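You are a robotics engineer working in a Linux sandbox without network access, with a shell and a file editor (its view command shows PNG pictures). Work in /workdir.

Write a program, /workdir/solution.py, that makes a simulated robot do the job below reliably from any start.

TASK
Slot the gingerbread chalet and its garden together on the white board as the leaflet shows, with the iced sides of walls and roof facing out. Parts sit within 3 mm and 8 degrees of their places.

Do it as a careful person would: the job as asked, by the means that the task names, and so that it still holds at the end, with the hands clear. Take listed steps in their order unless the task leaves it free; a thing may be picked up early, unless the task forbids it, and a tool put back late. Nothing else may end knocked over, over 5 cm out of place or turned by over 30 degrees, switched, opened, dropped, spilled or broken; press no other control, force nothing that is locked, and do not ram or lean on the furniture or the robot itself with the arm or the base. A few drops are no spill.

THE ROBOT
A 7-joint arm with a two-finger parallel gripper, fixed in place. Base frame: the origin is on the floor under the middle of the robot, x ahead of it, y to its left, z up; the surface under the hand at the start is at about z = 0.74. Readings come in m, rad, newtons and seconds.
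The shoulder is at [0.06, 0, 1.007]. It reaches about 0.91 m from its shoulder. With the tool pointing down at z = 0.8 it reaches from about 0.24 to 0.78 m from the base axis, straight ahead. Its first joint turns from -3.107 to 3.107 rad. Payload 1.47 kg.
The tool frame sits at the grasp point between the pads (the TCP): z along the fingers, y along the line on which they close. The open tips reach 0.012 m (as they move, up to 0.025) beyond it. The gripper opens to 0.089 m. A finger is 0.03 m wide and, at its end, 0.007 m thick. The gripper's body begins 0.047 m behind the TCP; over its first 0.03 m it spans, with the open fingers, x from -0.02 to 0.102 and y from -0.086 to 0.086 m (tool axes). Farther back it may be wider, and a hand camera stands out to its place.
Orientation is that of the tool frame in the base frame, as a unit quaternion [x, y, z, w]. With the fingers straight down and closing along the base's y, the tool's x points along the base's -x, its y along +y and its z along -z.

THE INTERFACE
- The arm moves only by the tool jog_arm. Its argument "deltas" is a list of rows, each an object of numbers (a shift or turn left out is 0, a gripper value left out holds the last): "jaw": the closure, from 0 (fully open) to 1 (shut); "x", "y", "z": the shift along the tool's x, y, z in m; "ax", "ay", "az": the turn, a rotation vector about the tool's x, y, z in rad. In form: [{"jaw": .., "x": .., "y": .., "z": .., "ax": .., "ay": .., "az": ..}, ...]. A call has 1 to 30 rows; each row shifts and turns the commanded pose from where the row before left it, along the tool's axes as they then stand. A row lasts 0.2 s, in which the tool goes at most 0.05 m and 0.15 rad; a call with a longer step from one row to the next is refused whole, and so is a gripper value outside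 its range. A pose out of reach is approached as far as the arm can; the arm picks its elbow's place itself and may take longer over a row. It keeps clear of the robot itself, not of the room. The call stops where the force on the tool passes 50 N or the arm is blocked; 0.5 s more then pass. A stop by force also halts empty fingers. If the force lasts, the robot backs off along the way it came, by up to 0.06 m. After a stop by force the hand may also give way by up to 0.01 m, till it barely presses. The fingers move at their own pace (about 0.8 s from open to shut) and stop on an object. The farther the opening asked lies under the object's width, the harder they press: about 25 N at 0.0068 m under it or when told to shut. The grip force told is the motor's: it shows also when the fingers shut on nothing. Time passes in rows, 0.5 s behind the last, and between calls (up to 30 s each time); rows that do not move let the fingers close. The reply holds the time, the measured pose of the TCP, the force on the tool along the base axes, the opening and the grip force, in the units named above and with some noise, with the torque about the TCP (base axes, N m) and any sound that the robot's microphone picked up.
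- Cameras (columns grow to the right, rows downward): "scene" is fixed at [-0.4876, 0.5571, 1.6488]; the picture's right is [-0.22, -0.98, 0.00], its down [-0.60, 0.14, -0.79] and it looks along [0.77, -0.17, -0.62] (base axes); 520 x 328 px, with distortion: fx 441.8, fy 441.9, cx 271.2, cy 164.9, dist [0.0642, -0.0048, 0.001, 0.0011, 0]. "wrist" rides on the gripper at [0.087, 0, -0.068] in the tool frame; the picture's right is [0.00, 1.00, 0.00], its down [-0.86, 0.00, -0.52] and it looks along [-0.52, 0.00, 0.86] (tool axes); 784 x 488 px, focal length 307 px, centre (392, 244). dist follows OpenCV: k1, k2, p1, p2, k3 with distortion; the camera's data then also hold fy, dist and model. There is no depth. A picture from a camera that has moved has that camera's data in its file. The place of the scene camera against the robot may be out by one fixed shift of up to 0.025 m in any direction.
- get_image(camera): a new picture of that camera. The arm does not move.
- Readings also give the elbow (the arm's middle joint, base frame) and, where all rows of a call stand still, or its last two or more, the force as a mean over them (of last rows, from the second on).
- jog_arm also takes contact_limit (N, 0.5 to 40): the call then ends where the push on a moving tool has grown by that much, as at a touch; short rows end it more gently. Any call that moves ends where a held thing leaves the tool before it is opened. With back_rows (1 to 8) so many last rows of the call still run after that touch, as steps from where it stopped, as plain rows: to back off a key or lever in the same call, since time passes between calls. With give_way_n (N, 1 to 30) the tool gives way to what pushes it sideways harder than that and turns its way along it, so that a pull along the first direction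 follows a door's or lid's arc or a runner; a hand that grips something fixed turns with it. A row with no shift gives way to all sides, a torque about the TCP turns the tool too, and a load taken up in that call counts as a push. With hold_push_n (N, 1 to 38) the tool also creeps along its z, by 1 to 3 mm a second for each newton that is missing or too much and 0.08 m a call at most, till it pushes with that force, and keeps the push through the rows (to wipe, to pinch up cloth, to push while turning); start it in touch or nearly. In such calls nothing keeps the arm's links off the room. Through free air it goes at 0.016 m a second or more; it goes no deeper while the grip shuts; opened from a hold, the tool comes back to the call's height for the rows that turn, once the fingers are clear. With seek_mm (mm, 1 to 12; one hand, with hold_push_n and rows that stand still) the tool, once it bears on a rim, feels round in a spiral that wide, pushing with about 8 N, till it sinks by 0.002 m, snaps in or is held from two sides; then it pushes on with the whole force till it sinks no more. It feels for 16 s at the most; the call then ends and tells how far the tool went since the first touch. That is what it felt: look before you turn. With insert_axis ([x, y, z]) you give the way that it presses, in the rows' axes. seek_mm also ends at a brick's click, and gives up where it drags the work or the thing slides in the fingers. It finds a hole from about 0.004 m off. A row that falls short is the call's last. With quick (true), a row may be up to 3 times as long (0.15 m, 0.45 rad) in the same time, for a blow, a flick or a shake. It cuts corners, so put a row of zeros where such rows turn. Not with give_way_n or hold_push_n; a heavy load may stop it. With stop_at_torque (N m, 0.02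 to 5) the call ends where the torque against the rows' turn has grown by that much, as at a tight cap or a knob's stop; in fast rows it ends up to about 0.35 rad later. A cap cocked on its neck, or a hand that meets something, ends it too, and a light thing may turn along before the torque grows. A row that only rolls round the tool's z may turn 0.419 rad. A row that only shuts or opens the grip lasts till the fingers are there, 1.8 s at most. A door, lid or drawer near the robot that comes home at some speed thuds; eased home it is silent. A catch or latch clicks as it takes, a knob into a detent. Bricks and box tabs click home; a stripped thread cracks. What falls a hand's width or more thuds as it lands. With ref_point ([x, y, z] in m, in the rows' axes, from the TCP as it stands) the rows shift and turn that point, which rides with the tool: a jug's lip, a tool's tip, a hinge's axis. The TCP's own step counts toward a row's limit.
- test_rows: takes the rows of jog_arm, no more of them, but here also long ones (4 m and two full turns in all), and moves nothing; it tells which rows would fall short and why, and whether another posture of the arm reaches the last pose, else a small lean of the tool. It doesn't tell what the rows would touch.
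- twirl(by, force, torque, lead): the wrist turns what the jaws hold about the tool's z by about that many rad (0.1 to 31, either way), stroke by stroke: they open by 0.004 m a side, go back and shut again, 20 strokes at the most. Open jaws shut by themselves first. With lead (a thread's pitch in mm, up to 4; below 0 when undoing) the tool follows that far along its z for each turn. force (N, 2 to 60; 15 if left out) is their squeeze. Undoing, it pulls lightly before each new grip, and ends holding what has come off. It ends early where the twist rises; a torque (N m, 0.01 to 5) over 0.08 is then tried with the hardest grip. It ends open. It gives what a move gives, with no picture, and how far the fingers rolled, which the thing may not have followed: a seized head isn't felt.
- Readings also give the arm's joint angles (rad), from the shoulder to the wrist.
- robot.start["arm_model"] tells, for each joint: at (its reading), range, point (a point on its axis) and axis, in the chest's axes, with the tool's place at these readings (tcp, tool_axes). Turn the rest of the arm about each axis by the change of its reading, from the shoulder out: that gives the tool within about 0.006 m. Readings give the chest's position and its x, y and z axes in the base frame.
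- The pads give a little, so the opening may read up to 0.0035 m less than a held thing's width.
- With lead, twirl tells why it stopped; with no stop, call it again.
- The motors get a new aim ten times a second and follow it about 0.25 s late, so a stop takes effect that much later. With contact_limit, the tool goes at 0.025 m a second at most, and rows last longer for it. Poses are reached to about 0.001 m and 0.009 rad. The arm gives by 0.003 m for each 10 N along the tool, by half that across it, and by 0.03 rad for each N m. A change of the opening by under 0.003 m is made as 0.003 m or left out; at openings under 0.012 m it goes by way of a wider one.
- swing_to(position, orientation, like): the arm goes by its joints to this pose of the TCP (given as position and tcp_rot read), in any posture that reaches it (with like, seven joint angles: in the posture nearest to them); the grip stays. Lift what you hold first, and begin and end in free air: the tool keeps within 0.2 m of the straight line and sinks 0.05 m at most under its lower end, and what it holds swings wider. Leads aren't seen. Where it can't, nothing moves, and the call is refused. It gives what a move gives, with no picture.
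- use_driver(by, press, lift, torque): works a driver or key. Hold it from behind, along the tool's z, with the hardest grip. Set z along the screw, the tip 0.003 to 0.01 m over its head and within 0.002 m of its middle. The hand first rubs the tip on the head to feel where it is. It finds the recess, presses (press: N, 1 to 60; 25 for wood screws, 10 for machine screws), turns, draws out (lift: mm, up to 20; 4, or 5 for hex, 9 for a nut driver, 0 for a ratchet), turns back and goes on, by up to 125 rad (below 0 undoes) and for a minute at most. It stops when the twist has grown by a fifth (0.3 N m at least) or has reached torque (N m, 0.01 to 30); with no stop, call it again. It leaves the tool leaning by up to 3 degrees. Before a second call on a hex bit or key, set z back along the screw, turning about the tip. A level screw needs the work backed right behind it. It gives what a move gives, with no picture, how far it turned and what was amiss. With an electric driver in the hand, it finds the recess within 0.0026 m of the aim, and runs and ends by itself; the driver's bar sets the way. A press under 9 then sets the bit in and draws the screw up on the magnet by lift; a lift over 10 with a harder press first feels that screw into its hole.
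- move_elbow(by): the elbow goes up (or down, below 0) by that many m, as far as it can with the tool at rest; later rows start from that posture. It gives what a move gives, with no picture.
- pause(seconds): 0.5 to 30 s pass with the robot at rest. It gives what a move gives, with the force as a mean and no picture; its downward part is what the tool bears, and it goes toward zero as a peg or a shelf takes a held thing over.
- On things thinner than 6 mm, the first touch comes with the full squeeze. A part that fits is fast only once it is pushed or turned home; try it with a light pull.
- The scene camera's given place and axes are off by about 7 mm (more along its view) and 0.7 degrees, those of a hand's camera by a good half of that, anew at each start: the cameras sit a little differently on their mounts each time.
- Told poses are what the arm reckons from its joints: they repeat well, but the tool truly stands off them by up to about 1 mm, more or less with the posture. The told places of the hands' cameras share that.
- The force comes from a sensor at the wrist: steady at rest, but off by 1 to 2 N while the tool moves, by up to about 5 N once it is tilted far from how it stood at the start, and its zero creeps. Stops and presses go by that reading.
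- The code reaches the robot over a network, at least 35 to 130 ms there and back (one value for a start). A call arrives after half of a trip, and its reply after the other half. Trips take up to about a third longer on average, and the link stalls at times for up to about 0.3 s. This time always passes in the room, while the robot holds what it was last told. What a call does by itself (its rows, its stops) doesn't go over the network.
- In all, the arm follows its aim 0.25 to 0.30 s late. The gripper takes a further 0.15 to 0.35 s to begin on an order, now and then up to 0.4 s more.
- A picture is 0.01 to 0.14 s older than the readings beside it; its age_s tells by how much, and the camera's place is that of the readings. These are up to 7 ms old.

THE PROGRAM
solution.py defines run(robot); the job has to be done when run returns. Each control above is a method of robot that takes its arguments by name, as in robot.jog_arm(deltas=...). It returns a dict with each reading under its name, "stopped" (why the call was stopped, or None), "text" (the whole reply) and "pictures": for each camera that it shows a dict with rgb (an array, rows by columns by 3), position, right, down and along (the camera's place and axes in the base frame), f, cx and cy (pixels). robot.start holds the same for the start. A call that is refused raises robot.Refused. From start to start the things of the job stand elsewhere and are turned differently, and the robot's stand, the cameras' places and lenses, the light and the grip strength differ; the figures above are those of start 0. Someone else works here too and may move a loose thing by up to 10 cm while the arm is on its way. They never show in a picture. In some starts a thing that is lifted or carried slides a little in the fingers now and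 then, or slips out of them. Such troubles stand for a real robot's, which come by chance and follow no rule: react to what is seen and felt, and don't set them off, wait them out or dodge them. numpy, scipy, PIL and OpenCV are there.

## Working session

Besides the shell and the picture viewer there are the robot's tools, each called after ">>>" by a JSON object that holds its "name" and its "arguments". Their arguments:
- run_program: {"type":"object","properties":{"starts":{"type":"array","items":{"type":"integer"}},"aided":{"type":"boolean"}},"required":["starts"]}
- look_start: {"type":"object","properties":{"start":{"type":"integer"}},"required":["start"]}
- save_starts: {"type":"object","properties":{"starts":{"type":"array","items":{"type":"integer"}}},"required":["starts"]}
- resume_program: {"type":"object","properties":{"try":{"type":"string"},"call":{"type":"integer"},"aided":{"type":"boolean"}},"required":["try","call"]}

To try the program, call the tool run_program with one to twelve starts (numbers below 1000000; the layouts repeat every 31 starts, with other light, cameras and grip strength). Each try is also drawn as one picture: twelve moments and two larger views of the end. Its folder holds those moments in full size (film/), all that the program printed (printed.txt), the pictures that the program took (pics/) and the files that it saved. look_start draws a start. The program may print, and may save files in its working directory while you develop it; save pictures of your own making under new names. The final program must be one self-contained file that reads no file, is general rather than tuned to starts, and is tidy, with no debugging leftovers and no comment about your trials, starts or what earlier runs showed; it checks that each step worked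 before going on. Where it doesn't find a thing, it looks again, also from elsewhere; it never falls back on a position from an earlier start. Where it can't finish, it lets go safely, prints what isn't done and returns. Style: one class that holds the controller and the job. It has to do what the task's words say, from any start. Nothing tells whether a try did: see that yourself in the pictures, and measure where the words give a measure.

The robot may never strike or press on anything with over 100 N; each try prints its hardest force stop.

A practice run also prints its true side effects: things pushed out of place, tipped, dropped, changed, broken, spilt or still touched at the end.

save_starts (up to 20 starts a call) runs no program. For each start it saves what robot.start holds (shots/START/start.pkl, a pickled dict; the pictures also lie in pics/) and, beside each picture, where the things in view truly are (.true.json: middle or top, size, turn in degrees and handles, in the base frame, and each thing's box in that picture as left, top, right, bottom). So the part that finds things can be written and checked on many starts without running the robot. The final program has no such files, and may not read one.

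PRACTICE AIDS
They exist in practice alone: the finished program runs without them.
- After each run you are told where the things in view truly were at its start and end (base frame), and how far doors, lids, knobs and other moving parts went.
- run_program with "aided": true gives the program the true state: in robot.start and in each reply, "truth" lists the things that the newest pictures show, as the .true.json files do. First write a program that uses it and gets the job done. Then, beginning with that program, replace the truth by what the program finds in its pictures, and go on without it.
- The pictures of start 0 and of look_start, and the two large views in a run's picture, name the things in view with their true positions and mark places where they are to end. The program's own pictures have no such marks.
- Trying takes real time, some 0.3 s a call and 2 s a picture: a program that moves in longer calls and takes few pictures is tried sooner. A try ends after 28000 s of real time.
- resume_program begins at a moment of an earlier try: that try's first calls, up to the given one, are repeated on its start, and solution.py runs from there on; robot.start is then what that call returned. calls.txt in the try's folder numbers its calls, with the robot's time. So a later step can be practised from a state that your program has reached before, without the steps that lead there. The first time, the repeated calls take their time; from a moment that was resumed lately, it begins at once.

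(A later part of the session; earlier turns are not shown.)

```bash
cd /workdir && cat src/10_motion.py
```

```text
SHOULDER = np.array([0.06, 0.0, 1.007])
TABLE_GUESS = 0.74
STRAIGHT = 0.645
ROOM = 4.5 * MM
SCATTER = 0.4 * MM


def azimuth(p):
    return np.arctan2(p[1] - SHOULDER[1], p[0] - SHOULDER[0])


def radius_of(p):
    return norm(level(p - SHOULDER))


def polar(az, radius, z):
    return np.array([SHOULDER[0] + radius * np.cos(az), SHOULDER[1] + radius * np.sin(az), z])


def lean_and_heading(R):
    """Splits tool axes into a lean (rotation vector) and the heading of the upright tool."""
    axis = np.array([R[1, 2], -R[0, 2], 0.0])
    lean = unit(axis) * np.arctan2(norm(axis), -R[2, 2])
    x = rot(-lean) @ R[:3, 0]
    return lean, np.arctan2(-x[1], -x[0])


def winding(M):
    """The heading counted from the outward direction; the last joint is centred at pi."""
    return (lean_and_heading(M)[1] - azimuth(M[:3, 3])) % (2 * PI)


def stretch(M):
    """Distance from the shoulder to the wrist at this tool pose; the arm is straight at 0.65."""
    flange = M[:3, 3] - 0.247 * M[:3, 2] - SHOULDER
    along = flange @ M[:3, 2]
    return np.hypot(along, norm(flange - along * M[:3, 2]) - 0.076)


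def within_reach(M):
    """The pose, drawn toward the robot as far as the arm needs."""
    while stretch(M) > STRAIGHT - 5 * MM and radius_of(M[:3, 3]) > 0.3:
        M = shifted(M, -2 * MM * unit(level(M[:3, 3] - SHOULDER)))
    return M


def strain(M):
    """How awkward a tool pose is for the arm; infinite if it is out of reach."""
    if stretch(M) > STRAIGHT:
        return np.inf
    cramp = 0.22 - min(radius_of(p) for p in apply(M, [(0, 0, -0.25), (0.1, 0, -0.07)]))
    return sum(max(0.0, x) ** 2 for x in ((stretch(M) - 0.61) / 0.025, (abs(winding(M) - PI) - 2.0) / 0.55, cramp / 0.05))


def trespass(M, area):
    """A cost for a hand that sticks out of the area that is known to be clear."""
    corners = apply(M, list(itertools.product((-0.04, 0.11), (-0.06, 0.06), (-0.06,))))
    depth = max(-cv2.pointPolygonTest(area, (float(x), float(y)), True) for x, y, _ in corners)
    return (max(0.0, depth - 0.04) / 0.05) ** 2


class Trouble(Exception):
    """A step did not work out."""


class Astray(Trouble):
    """A thing is not where it was."""

    def __init__(self, thing):
        super().__init__(f"the {thing.kind} is not where it was")
        self.thing = thing


class ChaletBuilder:
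    def __init__(self, robot):
        self.robot = robot
        self.things, self.board, self.missing, self.vacant = [], None, [], []
        self.held = self.grip = self.origin = None
        self.note(robot.start)
        self.aim, self.doubt = self.tool.copy(), SCATTER ** 2
        self.mount = inv(self.tool) @ self.told_camera(robot.start["pictures"]["wrist"])
        self.mount_error = np.eye(4)
        self.table = TABLE_GUESS
        self.white = None

    # ------------------------------------------------------------------ moving

    def note(self, reply):
        self.reply = reply
        self.note_tool(pose(reply["position"], Rotation.from_quat(reply["tcp_rot"]).as_matrix()))
        self.opening, self.squeeze = reply["opening"], reply["finger_force"]
        self.force = np.array(reply.get("mean force", reply["ft_force"]))
        self.joints = np.array(reply["joint angles"])

    def note_tool(self, M):
        self.tool = M
        if self.held is not None:
            self.held.pose = M @ self.grip

    def rows(self, path, step, turn):
        """Rows that lead from the commanded pose through the poses of the path, and where each ends."""
        rows, ends, at = [], [], self.aim
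        for goal in path:
            shift, spin = goal[:3, 3] - at[:3, 3], rotvec(inv(at) @ goal)
            count = max(1, int(np.ceil(max(norm(shift) / step, norm(spin) / turn) - 1e-6)))
            for _ in range(count):
                rows.append(dict(zip(("x", "y", "z", "ax", "ay", "az"),
                                     map(float, np.r_[shift @ at[:3, :3], spin] / count))))
                at = pose(at[:3, 3] + shift / count, at[:3, :3] @ rot(spin / count))
                ends.append(at)
        return rows, ends

    def move(self, *path, step=0.04, turn=0.14, limit=None, settle=0):
        """Follows the path; False if a touch, a lost part or the arm's reach ended it early."""
        rows, ends = self.rows(path, step, turn)
        length = sum(norm([r["x"], r["y"], r["z"]]) + 0.2 * norm([r["ax"], r["ay"], r["az"]]) for r in rows)
        rows += [{}] * settle
        options = {} if limit is None else dict(contact_limit=float(limit))
        for first in range(0, len(rows), 30):
            self.note(self.robot.jog_arm(deltas=rows[first:first + 30], **options))
            if self.reply["stopped"] or "out of reach" in self.reply["text"]:
                self.log('EARLY', self.reply["stopped"], [l for l in self.reply["text"].split('\n') if 'reach' in l], self.joints, self.opening * 1000, self.squeeze)  #DEV
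                self.aim, self.doubt = self.tool.copy(), MM ** 2
                return False
        self.follow(ends[-1], length)
        return True

    def follow(self, aim, length):
        """Keeps the reckoned command true: it drifts on long ways, while each landing only scatters about it."""
        self.doubt += 4e-6 * length
        gain = self.doubt / (self.doubt + SCATTER ** 2)
        self.aim, self.doubt = aim @ twist(gain * untwist(inv(aim) @ self.tool)), self.doubt * (1 - gain)

    def set_jaw(self, opening):
        self.note(self.robot.jog_arm(deltas=[dict(jaw=float(np.clip(1 - opening / FULL, 0, 1)))]))

    def rest(self):
        self.note(self.robot.pause(seconds=0.5))

    def creep(self, goal, way, limit, yielding=True):
        """Goes along the way to the goal in short steps until the push passes the limit; returns what is left.

        At a slanting touch it steps aside instead of going on."""
        def left(M):
            return (goal[:3, 3] - M[:3, 3]) @ way

        self.rest()
        free, asides = self.force, 0
        for _ in range(2 * int(left(self.tool) / MM) + 12):
            if norm(self.force - free) > 0.4:
                self.rest()
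            load = self.force - free
            push = -load @ way
            side = load + push * way
            self.log('  creep', left(self.tool) * 1000, (goal[:3, 3] - self.tool[:3, 3] - left(self.tool) * way) * 1000, load, self.squeeze, 'm' * ('mean force' in self.reply))  #DEV
            if norm(load) < 0.4:
                free = free + 0.2 * load
            if left(self.tool) < 0.3 * MM:
                break
            if yielding and asides < 3 and norm(side) > max(0.45, 0.25 * push):
                goal, step, asides = shifted(goal, 0.45 * MM * unit(side)), 0.0, asides + 1
            elif push > limit:
                break
            else:
                step, asides = 0.9 * MM, 0
            if not self.move(shifted(goal, way * (step - left(self.aim)))):
                break
        return left(self.tool)

    def hang(self, M):
        """How far the hand and what it holds reach below the TCP at this pose."""
        points = [hand_corners(M, self.opening)]
        if self.held is not None:
            points.append(apply(M @ self.grip, self.held.shape.points))
        return M[2, 3] - np.vstack(points)[:, 2].min()

    def safe_height(self, goal):
        """The height at which the hand can go from here to the goal over everything on the table."""
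        top = cloud(without(self.things, [self.held]))[:, 2].max(initial=self.table + 0.105)
        return top + 0.025 + max(self.hang(self.aim), self.hang(goal))

    def route(self, goal, height):
        """Up and round the robot to above the goal; the last joint never passes its stop."""
        start = self.aim
        (lean0, _), (lean1, _) = lean_and_heading(start), lean_and_heading(goal)
        turn0, turn1 = winding(start), winding(goal)
        if abs(self.joints[6]) > PI / 2:
            turn0 = PI - self.joints[6] + wrap(turn0 - PI + self.joints[6])
        a, b = (np.array([azimuth(M[:3, 3]), radius_of(M[:3, 3]), max(M[2, 3], height), turn, *lean])
                for M, turn, lean in ((start, turn0, lean0), (goal, turn1, lean1)))
        d = b - a
        count = int(np.ceil(max(np.hypot(d[0] * max(a[1], b[1]), norm(d[1:3])) / 0.039,
                                (abs(d[0] + d[3]) + norm(d[4:])) / 0.135, 1)))
        return [within_reach(pose(polar(*s[:3]), rot(s[4:]) @ downward(s[0] + s[3])))
                for s in a + np.linspace(0, 1, count + 1)[:, None] * d]

    def travel(self, goal, roughly=False):
        """Goes over everything to above the goal, by way of the plain posture if the arm's joints run out."""
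        for fresh_posture in (False, True):
            if fresh_posture:
                self.take_posture()
            if self.move(*self.route(goal, self.safe_height(goal)), settle=2):
                return
            if self.reply["stopped"]:
                raise Trouble("the arm was stopped on its way")
        if not roughly:
            raise Trouble("the arm does not get there")

    def descend(self, goal):
        """Goes to a pose that should be free, stopping at a touch."""
        if not self.move(goal, step=0.01, limit=4, settle=1):
            raise Trouble("something is in the way")

    def swing(self, goal, like):
        self.note(self.robot.swing_to(position=goal[:3, 3].tolist(), like=[float(angle) for angle in like],
                                      orientation=Rotation.from_matrix(goal[:3, :3]).as_quat().tolist()))
        self.aim, self.doubt = self.tool.copy(), MM ** 2

    def take_posture(self):
        """Brings the arm to its plain posture, elbow up, with the camera on the far side.

        A wrist that is bent the other way is turned over where it is nearly straight."""
        az, height = azimuth(self.tool[:3, 3]), self.table + 0.33
        plain = [az, 0.0, 0.0, 1.8, 0.0, 1.4, 0.0]
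        self.move(within_reach(shifted(self.aim, UP * max(0.0, height - self.aim[2, 3]))))
        if self.joints[5] < 0:
            straight = pose(polar(az, 0.6, height + 0.1), downward(az + PI) @ rot(0, 1.0, 0))
            self.swing(straight, self.joints)
            self.swing(straight, plain)
        self.swing(pose(polar(az, 0.42, height), downward(az + PI)), plain)
        self.log('POSTURE', self.joints)  #DEV

    def mind_posture(self):
        """Goes back to the plain posture if the elbow or the wrist has wandered far from it."""
        if abs(wrap(self.joints[0] - azimuth(self.tool[:3, 3]))) > 1.0 or self.joints[5] < 0:
            self.take_posture()

    def log(self, *a):  #DEV
        with open('log.txt', 'a') as f:  #DEV
            print(self.reply['t'], *[np.round(x, 2) if isinstance(x, (np.ndarray, float)) else x for x in a], file=f)  #DEV

    def versus(self, thing):  #DEV
        names = dict(wall='side wall', gable='gable', plank='plank', beam='beam', red_fir='red-dot', white_fir='white-dot', chimney='chimney', toadstool='toadstool', board='board')  #DEV
        true = [t for t in self.truth or [] if names.get(thing.kind, '?') in t['name']]  #DEV
        if not true: return '?'  #DEV
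        t = min(true, key=lambda t: norm(middle(thing) - t['centre']))  #DEV
        return f"err {np.round((middle(thing) - t['centre']) * 1000, 1)} tilt {t['tilt']} yaw {t['yaw']}"  #DEV
```

```bash
cd /workdir && cat src/20_look.py src/30_plan.py
```

```text
    # ------------------------------------------------------------------ seeing

    @staticmethod
    def told_camera(picture):
        u, _, v = np.linalg.svd(np.c_[picture["right"], picture["down"], picture["along"]])
        return pose(picture["position"], u @ v)

    def look(self):
        reply = self.robot.get_image(camera="wrist")
        self.truth = reply.get('truth')  #DEV
        picture = reply["pictures"]["wrist"]
        self.note_tool(self.told_camera(picture) @ inv(self.mount))
        view = make_view(picture, self.tool @ self.mount @ self.mount_error, self.tool, self.opening)
        if self.white is None:
            self.white = white_of(view)
        self.shots = getattr(self, 'shots', 0) + 1  #DEV
        __import__('pickle').dump(dict(rgb=view.rgb, f=view.f, cx=view.centre[0], cy=view.centre[1], camera=view.camera, tool=self.tool, opening=self.opening, white=self.white, truth=self.truth, things=[(t.kind, t.pose, t is self.held, t.base and t.base.kind) for t in self.things]), open(f'view{self.shots:03d}.pkl', 'wb'))  #DEV
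        self.log('view', self.shots)  #DEV
        return read_colours(view, self.white)

    def look_at(self, point, distance, turn, tilt):
        """A view of the point from that far; tilt 0 keeps the tool upright, more tilt looks further outward."""
        R = downward(azimuth(point) + turn) @ rot(0, tilt, 0)
        goal = within_reach(pose(point - distance * R @ self.mount[:3, 2] - R @ self.mount[:3, 3], R))
        self.travel(goal, roughly=True)
        return self.look()

    def close_views(self, point):
        """Views of a place from both sides and from the robot's side."""
        near = radius_of(point) < 0.42
        return [self.look_at(point, 0.26, turn, tilt)
                for turn, tilt in ((PI / 2, 0.1), (PI, 0.0 if near else 1.0), (1.5 * PI, 0.1))]

    def group(self, thing):
        """The thing with all that is slotted together with it; the rack or board comes last."""
        root = thing.base or thing
        return [t for t in self.things if t.base is root] + [root]

    def shift(self, things, change):
        for thing in things:
            thing.pose = change @ thing.pose

    def sight_board(self):
        """The board's rough place, from the fixed camera or else from a sweep of the wrist camera."""
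        centre = polar(0, 0, self.table)
        for az in (None, -1.0, -0.3, 0.4, 1.1, 1.8):
            views = [] if az is None else [self.look_at(polar(az, 0.45, self.table), 0.45, PI, 0.45)]
            picture = self.robot.get_image(camera="scene")["pictures"]["scene"]
            self.white = None
            for view in [make_view(picture, self.told_camera(picture))] + views:
                found = detect([resting("board")], [read_colours(view, white_of(view))], centre, 0.75, [], 4, 0.01)
                if found and found[0][0] > LEAST_MERIT["board"]:
                    return found[0][1][:3, 3]
        raise Trouble("the board is not in sight")

    def find_board(self):
        """Looks at the board from above and tells its front from its back by the slots."""
        place = self.sight_board()
        view = self.look_at(place, 0.30, PI, 0.2)
        layout = [resting("board")]
        found = detect(layout, [view], place, 0.15, [], 3, 0.01)
        if not found or found[0][0] < LEAST_MERIT["board"]:
            raise Trouble("the board is not where it was seen")
        ways = [found[0][1] @ layout[0].pose @ pose(R=rot(0, 0, yaw)) for yaw in (0, PI)]
        self.log('board', found[0][0], [round(slot_darkness(M, view), 2) for M in ways])  #DEV
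        self.board = thing_of("board", max(ways, key=lambda M: slot_darkness(M, view)))
        self.things = [self.board]
        return view

    def calibrate(self, views):
        """Finds how the camera really sits on the hand from the views that show the board."""
        sightings = []
        for view in views:
            fit = fit_edges([self.board], self.board.pose, [view], [0.012] * 3 + [0.02] * 3,
                            [0.02, 0.014, 0.007, 0.003, MM])
            fit = fit_edges(moved([self.board], fit.change), fit.frame, [view], [0.02] * 3 + [0.05] * 3, [MM, MM])
            fit.seen = inv(view.camera) @ fit.frame
            if fit.count > 120 and fit.support > 0.6:
                sightings.append((view.camera, fit))
        if len(sightings) < 4:
            raise Trouble("too few views show the board")
        error, board, misfit = hand_eye(sightings, self.board.pose)
        self.log('calibrated', untwist(error) * 1000, misfit)  #DEV
        if np.median(misfit) > 2.5:
            raise Trouble("the views of the board disagree")
        self.mount_error = self.mount_error @ error
        for view in views:
            view.camera = view.camera @ error
        self.board.pose = board
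        self.table = board[2, 3] - 16.5 * MM

    def survey(self):
        """Calibrates the camera and finds all the parts."""
        views = [self.find_board()]
        centre = self.board.pose[:3, 3]
        az = azimuth(centre)
        for point, distance, turn, tilt in ((centre, 0.24, 1.5 * PI, 0.0),
                                            (polar(az - 0.4, 0.52, self.table), 0.38, 1.5 * PI, 0.45),
                                            (polar(az - 0.75, 0.50, self.table), 0.38, PI, 0.55),
                                            (centre, 0.24, PI / 2, 0.45),
                                            (polar(az + 0.35, 0.52, self.table), 0.38, PI / 2, 0.45),
                                            (polar(az + 0.65, 0.48, self.table), 0.38, PI, 0.55),
                                            (polar(az - 0.1, 0.60, self.table), 0.38, PI, 0.7)):
            views.append(self.look_at(point, distance, turn, tilt))
        self.calibrate(views)
        self.missing = [new_group(kind) for kind in KIT]
        self.search(views, centre, 0.65)
        self.sweep()
        self.read_icing(views)
        for t in self.things: self.log(t.kind, middle(t), self.versus(t))  #DEV

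    def candidates(self, group, views, centre, radius):
        """Where the views suggest that a missing group is: (merit, its things), the best first."""
        kind, found = group[-1].kind, []
        rise = 3 * MM if kind in SMALL else 0.0
        keep = 4 if len(group) > 1 else 14 if radius > 0.2 else 6
        for layout in layouts(group):
            for score, frame in detect(layout, views, np.r_[centre[:2], self.table + rise], radius, self.things,
                                       keep, 1.5 * MM + 1.5 * rise):
                things = moved(layout, frame)
                if not any(t.kind == kind and norm(middle(t) - middle(things[-1])) < 0.028 for t in self.things):
                    found.append((score / LEAST_MERIT[kind], things))
        return sorted(found, key=lambda entry: -entry[0])

    def search(self, views, centre, radius, second_looks=3):
        """Searches the views for the missing things; doubtful sightings and small parts get a closer look."""
        for group in list(self.missing):
            kind, tried = group[-1].kind, []
            for score, things in self.candidates(group, views, centre, radius):
                place = middle(things[-1])
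                if score < 0.35 or len(tried) >= second_looks:
                    break
                if any(norm(place - other) < 0.04 for other in tried):
                    continue
                self.log('search', kind, score, place)  #DEV
                if score < 1.25 or kind in SMALL:
                    tried.append(place)
                    score, things = (self.candidates(group, self.close_views(place), place, 0.06) + [(0, None)])[0]
                    self.log('  close', score)  #DEV
                if score > 1:
                    self.shift(group, things[-1].pose @ inv(group[-1].pose))
                    self.things += group
                    self.missing = without(self.missing, [group])
                    break

    def sweep(self):
        """Looks over the whole table, piece by piece, as long as something is missing."""
        az = azimuth(self.board.pose[:3, 3])
        for offset, (radius, tilt) in itertools.product((-0.4, 0.1, -0.9, 0.6, 1.1, -1.4), ((0.7, 0.9), (0.36, 0.3))):
            if not self.missing:
                return
            point = polar(az + offset, radius, self.table)
            self.search([self.look_at(point, 0.33, PI + side, tilt) for side in (-0.4, 0.4)], point, 0.3, 1)

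    def read_icing(self, views):
        """Turns each wall and gable, as it is known, so that its iced face is on its -y side."""
        unread = [t for t in self.things if t.kind in ICED]
        for aside in (None, 0.09, -0.09):
            if aside is not None and unread:
                rack = unread[0].base.pose
                turn = (np.arctan2(rack[1, 1], rack[0, 1]) - azimuth(rack[:3, 3]) - PI / 2) % PI + PI / 2
                views = [self.look_at(apply(rack, [aside, 0, 0.02]), 0.3, turn, -0.15)]
            for part in list(unread):
                side = iced_side(part, views, without(self.things, [part]))
                self.log('icing', part.kind, side, [np.round(icing_on(part, s, views, without(self.things, [part])), 1) for s in (-1, 1)])  #DEV
                if side:
                    part.pose = part.pose @ pose(R=rot(0, 0, PI * (side > 0)))
                    unread = without(unread, [part])

    def track(self, thing, views):
        """Refines where a thing is, with its group; False if the views don't show it near there."""
        group = self.group(thing)
        kind, others, frame = group[-1].kind, without(self.things, group), pose(middle(group[-1]))
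        rise = 0.2 * MM if kind in SMALL else 0.7 * MM
        for reach, margin in ((5 * MM, 0.0), (14 * MM, 0.1)):
            fit = fit_edges(group, frame, views, [reach / 2, reach / 2, rise, 0.003, 0.003, 6 * reach],
                            [reach, reach / 2, 2 * MM, MM], others)
            if kind in LEAST_SUPPORT:
                there = fit.count > 60 and fit.support > LEAST_SUPPORT[kind] + margin
            else:
                shown = [discounting(view, others) for view in views]
                there = (fit.support > 0.6 + margin
                         and merit(moved(group, fit.change), shown, others, fit) > 0.4 * LEAST_MERIT[kind])
            self.log('track', kind, untwist(inv(frame) @ fit.frame) * 1000, fit.count, fit.support, there)  #DEV
            if there:
                self.shift(group, fit.change)
                return True
        return False

    def relocate(self, thing):
        """Counts a thing that is no longer where it was as missing and looks for it."""
        group = self.group(thing)
        place = np.r_[middle(group[-1])[:2], self.table]
        self.things = without(self.things, group)
        self.missing.append(group)
        self.search(self.close_views(place), place, 0.15)
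        self.sweep()

    def measure_grip(self, view, first):
        """Refines how the held part sits in the fingers, in which it may have slid or turned."""
        part, others = self.held, without(self.things, [self.held])
        frame = self.tool @ pose(UP * (tip_length(self.opening) - 0.008))

        def fit(x, z, turn, spread, widths):
            start = frame @ twist([x, 0, z, 0, turn, 0])
            model = thing_of(part.kind, start @ inv(frame) @ self.tool @ self.grip)
            found = fit_edges([model], start, [view], spread, widths, others)
            slide = np.abs(untwist(inv(frame) @ found.frame)) @ [20, 0, 10, 0, 0, 0]
            return Record(pose=found.change @ model.pose, score=found.support + found.crosswise, slide=slide,
                          f=found,  #DEV
                          )

        roll, pitch = 0.04 if part.kind == "toadstool" else 0.006, 0.04 if part.kind in SMALL else 0.015
        best = fit(0, 0, 0, [0.6 * MM, 0.7 * MM, 0.4 * MM, roll, pitch, 0.008] if first
                   else [0.2 * MM, 0.3 * MM, MM, roll, pitch, 0.004], [2 * MM, MM, MM])
        self.log('grip', untwist(inv(frame) @ best.f.frame) * 1000, best.f.count, best.f.support, best.f.crosswise, best.f.swell * 1000)  #DEV
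        if best.score < 1.55:
            slid = max((fit(*start, [3 * MM, 0.7 * MM, 3 * MM, roll, 0.05, 0.008], [4 * MM, 2 * MM, MM, MM])
                        for start in itertools.product((0, -0.005, 0.005), (0, -0.005, 0.006), (0, -0.1, 0.1))),
                       key=lambda f: f.score - f.slide)
            self.log('  slid?', untwist(inv(frame) @ slid.f.frame) * 1000, slid.f.support, slid.f.crosswise, slid.f.swell * 1000, slid.score - slid.slide > best.score + 0.15)  #DEV
            if slid.score - slid.slide > best.score + 0.15:
                best = slid
        part.pose, self.grip = best.pose, inv(self.tool) @ best.pose

    def measure_seat(self, view, kind, base, place):
        """Where a seat of the board or rack is, going by the parts that carry a part of this kind."""
        if not self.track(base, [view]):
            raise Astray(base)
        frame = base.pose @ place
        carriers = [t for t in self.things if t.base is base and t.kind == HANDLING[kind].carrier
                    and norm(t.pose[:3, 3] - frame[:3, 3]) < 0.11]
        if not carriers:
            return frame
        fit = fit_edges(carriers, frame, [view], [0.5 * MM] * 3 + [0.004] * 3, [1.5 * MM, MM],
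                        without(self.things, carriers))
        self.log('anchor', untwist(inv(frame) @ fit.frame) * 1000, fit.count, fit.support)  #DEV
        return fit.frame

    def misfit(self, part, frame, views):
        """How a part is off its seat at this frame, or None if the views don't show it there."""
        way, others = HANDLING[part.kind], without(self.things, [part])
        starts = [lifted(frame, height) for height in np.arange(0, max(way.guided, way.short) + 5 * MM, 3 * MM)]
        fits = [fit_edges([thing_of(part.kind, M)], M, views, [MM, MM, 2 * MM, 0.03, 0.03, 0.015],
                          [3 * MM, 2 * MM, MM], others) for M in starts]
        fit = max(fits, key=lambda f: f.support - 10 * abs((inv(frame) @ f.frame)[2, 3]))
        self.log('  misfit', part.kind, untwist(inv(frame) @ fit.frame) * 1000, fit.count, [round(float(f.support), 2) for f in fits], self.versus(thing_of(part.kind, frame)))  #DEV
        return untwist(inv(frame) @ fit.frame) if fit.support > 0.72 else None

    # ------------------------------------------------------------------ planning

    def clear_area(self):
        """The outline of the area between the robot and the things, where nothing unknown stands."""
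        return cv2.convexHull(np.vstack([cloud(self.things)[::5], SHOULDER])[:, :2].astype(np.float32))

    def crowding(self, M, opening, points, axis, least):
        """A cost for the hand's nearness to the points as it comes along the axis; infinite if it won't fit."""
        low = hand_corners(M, opening)[:, 2] - self.table
        if low.min() < 0.5 * MM or low[16:].min() < 4 * MM:
            return np.inf
        gap = 1.0
        for back in (0, 0.015, 0.04):
            gap = min(gap, clearance(shifted(M, axis * back), opening, points))
            if gap < least:
                return np.inf
        return (max(0.0, 4 * MM - gap) / (2 * MM)) ** 2

    def takes(self, part):
        """The tool poses that have room to take the part, roughly the best first, each with its cost."""
        area, around = self.clear_area(), cloud(self.things)
        around = around[norm(around - middle(part)) < 0.18]
        options = [(cost + strain(M) + trespass(M, area), M) for cost, M in grips(part)]
        for cost, M in sorted((option for option in options if option[0] < np.inf), key=lambda option: option[0]):
            crowding = self.crowding(M, HANDLING[part.kind].width + 2 * ROOM, around, UP, MM)
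            if crowding < np.inf:
                yield cost, crowding, M

    def plan(self, part, base, seats):
        """The best way to take the part to one of the seats of the board or rack, or None."""
        way, area, scene = HANDLING[part.kind], self.clear_area(), cloud(without(self.things, [part]))
        turns = [np.eye(3)] if part.kind in ICED else spins(part.kind)[::2 if part.kind == "toadstool" else 1]
        ends = [(place, pose(R=turn), frame, scene[(norm(scene - frame[:3, 3]) < 0.2) & (scene[:, 2] > frame[2, 3] - 0.04)])
                for place in seats for frame in [base.pose @ place] for turn in turns]
        best, least_rest = Record(cost=np.inf), 0.0
        for cost, crowding, take in self.takes(part):
            if cost + least_rest >= best.cost:
                break
            grip = inv(take) @ part.pose
            puts = [frame @ turn @ inv(grip) for _, turn, frame, _ in ends]
            for total, k in sorted((cost + crowding + strain(put) + trespass(put, area), k) for k, put in enumerate(puts)):
                place, turn, frame, near = ends[k]
                if total + least_rest >= best.cost:
                    break
                for short in np.arange(0, way.short + MM / 2, MM):
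                    rest = self.crowding(shifted(puts[k], frame[:3, 2] * short), way.width + 2 * ROOM, near,
                                         frame[:3, 2], 0.4 * MM)
                    if rest < np.inf:
                        rest = min(rest, 1.5) + 2.5 * short / way.entry
                        if total + rest < best.cost:
                            least_rest = 0.8 * rest if way.short else 0.0
                            best = Record(cost=total + rest, part=part, grip=grip, base=base, seat=place, turn=turn,
                                          short=short)
                        break
        return best if best.cost < np.inf else None

    def stopover(self, part):
        """A grip on a small part, and a pose on a vacated spot of the table from which it can go to its seat."""
        take = min(itertools.islice(self.takes(part), 12), key=lambda t: t[0] + t[1], default=None)
        start, points, best = part.pose, cloud(without(self.things, [part])), (np.inf, None)
        centred = shifted(start, [0, 0, self.table - cloud([part])[:, 2].min()] - level(middle(part)))
        spots = sorted((p for p in self.vacant if norm(level(points - p)).min() > 0.05 < norm(level(p - middle(part)))),
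                       key=lambda p: abs(radius_of(p) - 0.5))
        for spot, yaw in itertools.product(spots[:2] if take else [], np.arange(8) * PI / 4):
            part.pose = pose(level(spot), rot(0, 0, yaw)) @ centred
            put, plan = part.pose @ inv(start) @ take[2], self.plan(part, self.board, SEATS[part.kind])
            if plan and plan.cost + strain(put) < best[0]:
                cost = plan.cost + strain(put) + self.crowding(put, HANDLING[part.kind].width + 2 * ROOM, points, UP, MM)
                best = min(best, (cost, (inv(take[2]) @ start, part.pose)), key=lambda option: option[0])
        part.pose = start
        return best[1]

    def small_ones_by(self, part, gap):
        """The loose small parts that stand on the part or within the gap of it."""
        return [t for t in without(self.things, [part])
                if t.kind in SMALL and t.base is None and outline_gap(part, cloud([t])) < gap]

    def fingering(self, part, shift):
        """A pose, leaning outward as little as may be, in which the closed tips rest on the middle of the part."""
        top = np.r_[middle(part)[:2], cloud([part])[:, 2].max()]
        points, options = cloud(without(self.things, [part])), []
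        for turn, lean in itertools.product(np.arange(4) * PI / 2, np.radians(np.arange(10, 50, 5))):
            R = part.pose[:3, :3] @ downward(turn)
            R = rot(lean * np.cross(-UP, R[:, 1] * np.sign(R[:, 1] @ level(top - SHOULDER)))) @ R
            tips = hand_corners(pose(R=R), 0.0)[:16]
            M = pose(top - tips[np.argsort(tips[:, 2])[:2]].mean(0), R)
            cost = lean + turn % PI + strain(shifted(M, UP * 0.02))
            if cost < np.inf:
                options.append((cost + sum(self.crowding(shifted(M, share * shift), 0.0, points, UP, 2 * MM)
                                           for share in (0, 0.5, 1)), M))
        cost, M = min(options, key=lambda option: option[0], default=(np.inf, None))
        return M if cost < np.inf else None

    def better_place(self, part, seats):
        """A shift over the free table after which the part can be taken to one of the seats, or None."""
        start, points = part.pose, cloud(without(self.things, [part]))
        inward, best = unit(level(SHOULDER - middle(part))), (np.inf, None)
        least = min(outline_gap(part, points), 0.008)
        for angle in (0, 0.4, -0.4, 0.8, -0.8, 1.3, -1.3, 2.0, -2.0, PI):
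            for distance in np.arange(0.01, 0.125, 0.01):
                shift = distance * rot(0, 0, angle) @ inward
                part.pose = shifted(start, shift)
                if outline_gap(part, points) < least - MM or 15 * distance > best[0]:
                    break
                plan = self.plan(part, self.board, seats) if round(distance / 0.01) % 2 == 0 else None
                part.pose = start
                if plan and plan.cost + 15 * distance < best[0] and self.fingering(part, shift) is not None:
                    best = (plan.cost + 15 * distance, shift)
        part.pose = start
        return best[1]
```

```bash
cd /workdir && cat src/40_job.py; cat t8.py; cat build.sh resume.sh lg.sh
```

```text
    # ------------------------------------------------------------------ handling

    def clasp(self, part):
        """Closes on a part just hard enough to carry it, since all the parts are soft.

        The fingers land a little differently each time, so they try again rather than ask for more."""
        way, iced = HANDLING[part.kind], part.kind in ICED
        extra, weak = 0.0, 0
        for _ in range(20):
            self.set_jaw(way.width - way.pinch - extra)
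            self.log('clasp', self.opening * 1000, self.squeeze, self.force)  #DEV
            if self.squeeze > 7:
                extra -= 0.2 * MM
            elif self.squeeze > (2.6 if iced and weak < 7 else 1.9):
                return
            else:
                weak += 1
                extra += 0.3 * MM * (weak > (9 if iced else 1))
            self.set_jaw(way.width + 2 * ROOM)
            if extra > 0.25 * way.width:
                break
        raise Astray(part)

    def check_hold(self):
        if self.squeeze < 0.8 or self.reply["stopped"]:
            self.rest()
            self.log('hold?', self.opening * 1000, self.squeeze)  #DEV
            if self.squeeze < 0.8:
                raise Trouble(f"the {self.held.kind} slipped out of the fingers")

    def pick(self, part, grip):
        """Takes a part after measuring it from above and again from close by."""
        self.mind_posture()
        self.set_jaw(HANDLING[part.kind].width + 2 * ROOM)
        self.travel(part.pose @ inv(grip))
        views = []
        for close in (False, True):
            views.append(self.look())
            if not self.track(part, views if part.kind in SMALL else views[-1:]):
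                raise Astray(part)
            self.log('  pick', self.versus(part))  #DEV
            take = part.pose @ inv(grip)
            over = cloud([part])[:, 2].max() - hand_corners(take, self.opening)[:, 2].min() + 0.02
            self.descend(shifted(take, UP * 3 * MM) if close else within_reach(shifted(take, UP * over)))
        if self.creep(take, -UP, 1.5, False) > 0.5 * MM:
            self.move(shifted(self.aim, UP * 1.5 * MM))
        self.clasp(part)
        self.grip = squared(inv(self.tool) @ part.pose, part.kind)
        self.origin = thing_of(part.kind, part.pose, part.base, part.seat)
        self.held, part.base, part.seat = part, None, None
        if not self.move(shifted(self.aim, UP * 0.018), step=0.004, limit=5):
            self.check_hold()
            raise Trouble(f"the {part.kind} does not come free")
        self.check_hold()

    def insert(self, plan):
        """Feels the held part into its seat, a little to one side or another if it stays on the rim."""
        part, way = self.held, HANDLING[self.held.kind]

        def above(height):
            return lifted(frame, height) @ plan.turn @ inv(self.grip)

        def measure(first=False):
            self.check_hold()
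            view = self.look()
            self.measure_grip(view, first)
            found = self.measure_seat(view, part.kind, plan.base, plan.seat)
            self.log('  held', self.versus(part), 'board', self.versus(plan.base), 'to go', untwist(inv(found @ plan.turn) @ part.pose) * 1000)  #DEV
            return found

        frame, rim = plan.base.pose @ plan.seat, way.entry
        self.travel(above(rim + 0.025))
        frame = measure(first=True)
        self.descend(above(rim + 0.018))
        for nudge in NUDGES:
            frame = measure()
            axis, across = frame[:3, 2], self.tool[:3, 1]
            frame = shifted(frame, nudge @ [np.cross(axis, across), across])
            self.descend(above(rim + 0.004))
            left = self.creep(above(plan.short - 2.5 * MM), -axis, 1.0 if part.kind in SMALL else 1.6) + plan.short - 2.5 * MM
            frame = measure()
            height = apply(inv(frame), part.pose[:3, 3])[2]
            self.log('  DOWN', part.kind, nudge * 1000, left * 1000, height * 1000, 'short', plan.short * 1000)  #DEV
            if height < max(way.guided, plan.short + 0.7 * MM):
                return axis
            rim = min(way.entry, height + 0.003)
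            self.move(shifted(self.aim, axis * (rim + 0.008 - height)), step=0.004)
        raise Trouble(f"the {part.kind} does not go in")

    def release(self, axis):
        """Opens the fingers a little and draws them back; a plank first slides down between them."""
        for room in (1.5 * MM, 7 * MM)[self.held.kind != "plank":]:
            self.set_jaw(HANDLING[self.held.kind].width + room)
        self.held = None
        self.move(within_reach(shifted(self.aim, axis * 0.05)), step=0.01, settle=1)

    def press(self, part, frame, height):
        """Pushes a part down its seat with the closed fingertips; returns how high it felt in the end."""
        self.set_jaw(0.0)
        axis, top = frame[:3, 2], lifted(frame, part.shape.points[:, 2].max() + tip_length(0.0))
        goals = [top @ pose(R=downward(turn) @ rot(0, pitch, 0)) for turn in (0, PI) for pitch in (0, -0.2, 0.2)]
        goal = min(goals, key=lambda M: strain(M) + norm(rotvec(inv(self.tool) @ M)))
        start = shifted(goal, axis * (height + 0.004))
        self.travel(shifted(start, axis * 0.02))
        self.descend(shifted(start, axis * 0.02))
        self.descend(start)
        felt = self.creep(shifted(goal, -axis * 4.5 * MM), -axis, 2.5, False) - 4.5 * MM
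        self.log('  PRESSED', felt * 1000)  #DEV
        self.move(within_reach(shifted(self.aim, axis * 0.04)), step=0.01, settle=1)
        return felt

    def secure(self, part):
        """Checks that a part which was let go is down in its seat, and presses it down if in doubt."""
        view = self.look()
        frame = self.measure_seat(view, part.kind, part.base, part.seat)
        off = self.misfit(part, frame, [view])
        if off is not None and off[2] < 1.8 * MM and norm(off[3:5]) < 0.04:
            return
        way = HANDLING[part.kind]
        height = max(way.guided, way.short) + 3 * MM
        for _ in range(2):
            height = self.press(part, frame, height)
            if height < -4 * MM:
                part.base = part.seat = None
                raise Astray(part)
            if height < 1.5 * MM:
                return
        print(f"the {part.kind} may not be fully down")

    def place(self, plan):
        part = self.held
        self.release(self.insert(plan))
        part.base, part.seat = plan.base, plan.seat @ plan.turn
        part.pose = part.base.pose @ part.seat
        self.secure(part)

    def set_down(self, M):
        """Lowers the held part onto the table at this pose."""
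        part, goal = self.held, M @ inv(self.grip)
        self.travel(goal)
        self.descend(shifted(goal, UP * 0.02))
        self.creep(shifted(goal, -UP * 3 * MM), -UP, 0.5, False)
        self.release(UP)
        part.pose = M

    def put_back(self):
        """Returns the held part to where it was taken from."""
        if self.origin.base is None:
            self.set_down(self.origin.pose)
        else:
            self.place(Record(base=self.origin.base, seat=self.origin.seat, turn=np.eye(4), short=0.0))

    def drag(self, part, shift):
        """Slides a plank or the beam over the table with the closed fingertips on its top."""
        self.set_jaw(0.0)
        for _ in range(2):
            touch = self.fingering(part, shift)
            if touch is None:
                raise Trouble(f"the {part.kind} is out of reach")
            self.travel(touch)
            if not self.track(part, [self.look()]):
                raise Astray(part)
        self.descend(shifted(touch, UP * 5 * MM))
        for _ in range(int(np.ceil(norm(shift) / 0.02))):
            if not self.move(shifted(self.aim, UP * 2 * MM)):
                break
            self.creep(shifted(self.aim, UP * (touch[2, 3] - 4 * MM - self.aim[2, 3])), -UP, 2.5, False)
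            step = shift / np.ceil(norm(shift) / 0.02)
            self.move(shifted(self.aim, step), step=0.005)
            part.pose = shifted(part.pose, step)
        self.move(within_reach(shifted(self.aim, UP * 0.05)), step=0.02)
        self.relocate(part)

    # ------------------------------------------------------------------ the job

    def seated(self, place):
        """The part that sits at this seat of the board, if any."""
        return next((t for t in self.things if t.base is self.board and norm(t.seat[:3, 3] - place[:3, 3]) < MM
                     and t.kind == next(kind for _, kind, seats in STEPS if any(place is s for s in seats))), None)

    def carry(self, plan):
        """Takes a part to its seat; it stays in the hand if the base has to be found again."""
        self.log('PLAN', plan.part.kind, plan.cost, plan.short * 1000, untwist(plan.grip), plan.base.kind)  #DEV
        self.pick(plan.part, plan.grip)
        if plan.part.kind in ("plank", "beam"):
            self.vacant.append(middle(self.origin))
        try:
            self.place(plan)
        except Astray as astray:
            if self.held is None or astray.thing is not plan.base:
                raise
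            self.relocate(plan.base)
            self.place(plan)

    def park(self, part):
        """Stands a small part in the emptied rack of the walls, or else moves it on the table; False if neither works."""
        for rack in (t for t in self.things if t.kind == "wall_rack" and part.base is None):
            slots = [s for s in PARKING if all(norm(t.seat[:3, 3] - s[:3, 3]) > 0.03 for t in self.group(rack)[:-1])]
            plan = self.plan(part, rack, slots)
            if plan:
                self.carry(plan)
                return True
        stopover = self.stopover(part)
        self.log('STOPOVER', stopover is not None)  #DEV
        if stopover is not None:
            self.pick(part, stopover[0])
            self.set_down(stopover[1])
            self.relocate(part)
        return stopover is not None

    def advance(self, kind, seats):
        """Puts a part of this kind on one of the seats, or makes way for that."""
        parts = [t for t in self.things if t.kind == kind and t.base is not self.board]
        if not parts:
            self.sweep()
            raise Trouble(f"no {kind} was in sight")
        plans = [self.plan(part, self.board, seats) for part in parts if not self.small_ones_by(part, 3 * MM)]
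        plan = min(filter(None, plans), key=lambda p: p.cost, default=None)
        if plan:
            return self.carry(plan)
        for part in parts:
            if any(self.park(small) for small in self.small_ones_by(part, 0.04)):
                return
        for part in parts:
            if kind in SMALL and self.park(part):
                return
            shift = self.better_place(part, seats) if kind in ("plank", "beam") else None
            if shift is not None:
                return self.drag(part, shift)
        raise Trouble(f"no {kind} can be taken where it is")

    def recover(self, trouble):
        """Empties the hand after a step that went wrong and looks for what is no longer where it was."""
        print(trouble)
        self.log('TROUBLE', trouble)  #DEV
        self.rest()
        part = self.held
        if part is not None and self.squeeze > 0.8:
            self.put_back()
        elif part is not None:
            self.held = None
            self.relocate(part)
        if isinstance(trouble, Astray):
            self.relocate(trouble.thing)

    def do_step(self, kind, seats):
        troubles, trouble = 0, None
        while troubles < 6:
            try:
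                if trouble is not None:
                    self.recover(trouble)
                trouble = None
                self.checkpoint()  #DEV
                free = [place for place in seats if self.seated(place) is None]
                if not free:
                    return True
                self.advance(kind, free)
            except (Trouble, self.robot.Refused) as raised:
                troubles, trouble = troubles + 1, raised
        return False

    def build(self):
        self.take_posture()
        self.set_jaw(0.012)
        self.survey()
        self.assemble()

    def assemble(self):
        for name, kind, seats in STEPS:
            if not self.do_step(kind, seats):
                print(f"not done: the {name}")
                return
        self.inspect()
        print("done")

    def inspect(self):
        views = self.close_views(apply(self.board.pose, [0, 0, 0.04]))
        self.track(self.board, views)
        for part in self.group(self.board)[:-1]:
            self.misfit(part, self.board.pose @ part.seat, views)

    def checkpoint(self):  #DEV
        __import__('pickle').dump({k: v for k, v in vars(self).items() if k not in ('robot', 'reply')}, open(f'state{self.reply["t"]:07.1f}.pkl', 'wb'))  #DEV


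def run(robot):
    ChaletBuilder(robot).build()
# offline planner test on the true layouts
exec(open('/workdir/dev.py').read())
import json
class Dry(ChaletBuilder):
    def log(self,*a): pass
    def checkpoint(self): pass
    def sweep(self): pass
    def carry(self,p):
        take=p.part.pose@inv(p.grip)
        self.line+=('PARK:' if p.base is not self.board else '')+f'{p.part.kind[:2]} {p.cost:.1f}'+(f'/s{p.short*1000:.0f}' if p.short else '')+(f'/p{np.degrees(np.arccos(-take[2,2])):.0f}' if take[2,2]>-.999 else '')+' '
        if p.part.kind in('plank','beam'): self.vacant.append(middle(p.part))
        p.part.base,p.part.seat=p.base,p.seat@p.turn;p.part.pose=p.base.pose@p.part.seat
    def drag(self,part,shift):
        M=self.fingering(part,shift)
        self.line+=f'DRAG:{part.kind[:2]} {norm(shift)*1000:.0f}/l{np.degrees(np.arccos(-M[2,2])):.0f} ';part.pose=shifted(part.pose,shift)
    def pick(self,part,grip): self.moving=part
    def set_down(self,M): self.line+='STOP:'+self.moving.kind[:2]+' ';self.moving.pose=M;self.moving.base=None
    def relocate(self,p): pass
    def recover(self,t): raise RuntimeError(t)
def scene(k):
    t=json.load(open(glob.glob(f'/workdir/shots/{k}/pics/*scene.true.json')[0]))['things']
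    th=[]
    for x in with_racks(true_things(t)):
        y=thing_of(x.kind,x.pose);y.tilt=getattr(x,'tilt',0)
        if y.tilt>45:
            lay=layouts([y])[1][0];y.pose=pose(np.r_[x.centre[:2],.74],rot(0,0,np.radians({3:-37,4:-33,7:127,22:12,25:-47,8:152,9:-42}[k%31])))@lay.pose
        th.append(y)
    for y in th:
        if y.kind in ICED or y.kind.endswith('_fir'):
            y.base=th[-2] if y.kind in ICED else th[-1];y.seat=inv(y.base.pose)@y.pose
    b=Dry.__new__(Dry);b.things=th;b.board=th[0];b.table=.74;b.held=None;b.vacant=[];b.robot=Record(Refused=KeyError);b.line=f'{k}: '
    return b
if __name__=='__main__':
  for k in map(int,sys.argv[1:]):
    b=scene(k);t0=time.time()
    try:
        for name,kind,seats in STEPS: b.do_step(kind,seats)
    except RuntimeError as e: b.line+='FAIL '+str(e)
    print(b.line,f'[{time.time()-t0:.0f}s]',flush=True)
#!/bin/bash
# ./build.sh = with DEV lines ; ./build.sh final = stripped
cd /workdir
if [ "$1" = final ]; then cat src/*.py | grep -v '#DEV$' > solution.py; else cat src/*.py > solution.py; fi
python3 -c "import ast;ast.parse(open('solution.py').read())" && wc -l solution.py
#!/bin/bash
# ./resume.sh RUN T [epilogue.py] : solution.py = src + state of that run's checkpoint at time T; prints the call number
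cd /workdir
python3 - "$@" <<'PY'
import sys,glob,base64,zlib,pickle
run,T=sys.argv[1],float(sys.argv[2])
d=f'runs/{run}'
f=min(glob.glob(d+'/state*.pkl'),key=lambda f:abs(float(f.split('state')[1][:-4])-T));t=float(f.split('state')[1][:-4])
st=pickle.load(open(f,'rb'))
for th in st['things']+[x for g in st['missing'] for x in g]+[x for x in [st['origin']] if x]: th.shape=None
blob=base64.b64encode(zlib.compress(pickle.dumps(st))).decode()
calls=[l.split() for l in open(d+'/calls.txt')]
calls=[c for c in calls if c[0].isdigit()]
k=min(range(len(calls)),key=lambda i:abs(float(calls[i][1])-t))
while k+1<len(calls) and calls[k+1][3]=='get_image' and 0: k+=1
src=''.join(open(x).read() for x in sorted(glob.glob('src/*.py')))
src+=f'''

def restored(robot):
    import pickle,zlib,base64
    b=ChaletBuilder.__new__(ChaletBuilder);b.__dict__.update(pickle.loads(zlib.decompress(base64.b64decode("{blob}"))));b.robot=robot
    for t in b.things+[x for g in b.missing for x in g]: t.shape=SHAPES[t.kind]
    b.__dict__.setdefault('doubt',1e-6);b.__dict__.setdefault('vacant',[])
    b.rest();b.aim=b.tool.copy()
    return b
def run(robot):
    restored(robot).assemble()
'''
if len(sys.argv)>3: src+=open(sys.argv[3]).read()
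open('solution.py','w').write(src)
print(d,f,'call',calls[k])
PY
#!/bin/bash
# lg.sh RUN T0 T1 [pattern]
f=/workdir/runs/$1/log.txt
awk -v a=$2 -v b=$3 '$1>=a && $1<=b' $f | grep -E "${4:-.}" | sed -E 's/np\.float64//g; s/ +/ /g; s/\[ /[/g' | cut -c1-${W:-150}
```

```bash
cd /workdir && ./build.sh && ls runs/025_start25/pics/ && ls runs
```

```text
1613 solution.py
000_scene.json
000_scene.png
000_wrist.json
000_wrist.png
002_start1
004_start1
005_start1
006_start1
007_start1
008_start1
009_start1
010_start1
010_start21
010_start29
011_start1
012_start14
012_start8
013_start33
013_start34
013_start35
013_start38
013_start40
013_start43
013_start47
013_start53
014_start1
015_start1
016_start1
017_start1
017_start20
018_start20
019_start3
019_start5
020_start2
020_start30
021_start1
022_start1
022_start6
023_start1
024_start0
024_start10
024_start2
024_start21
024_start3
024_start8
025_start25
```

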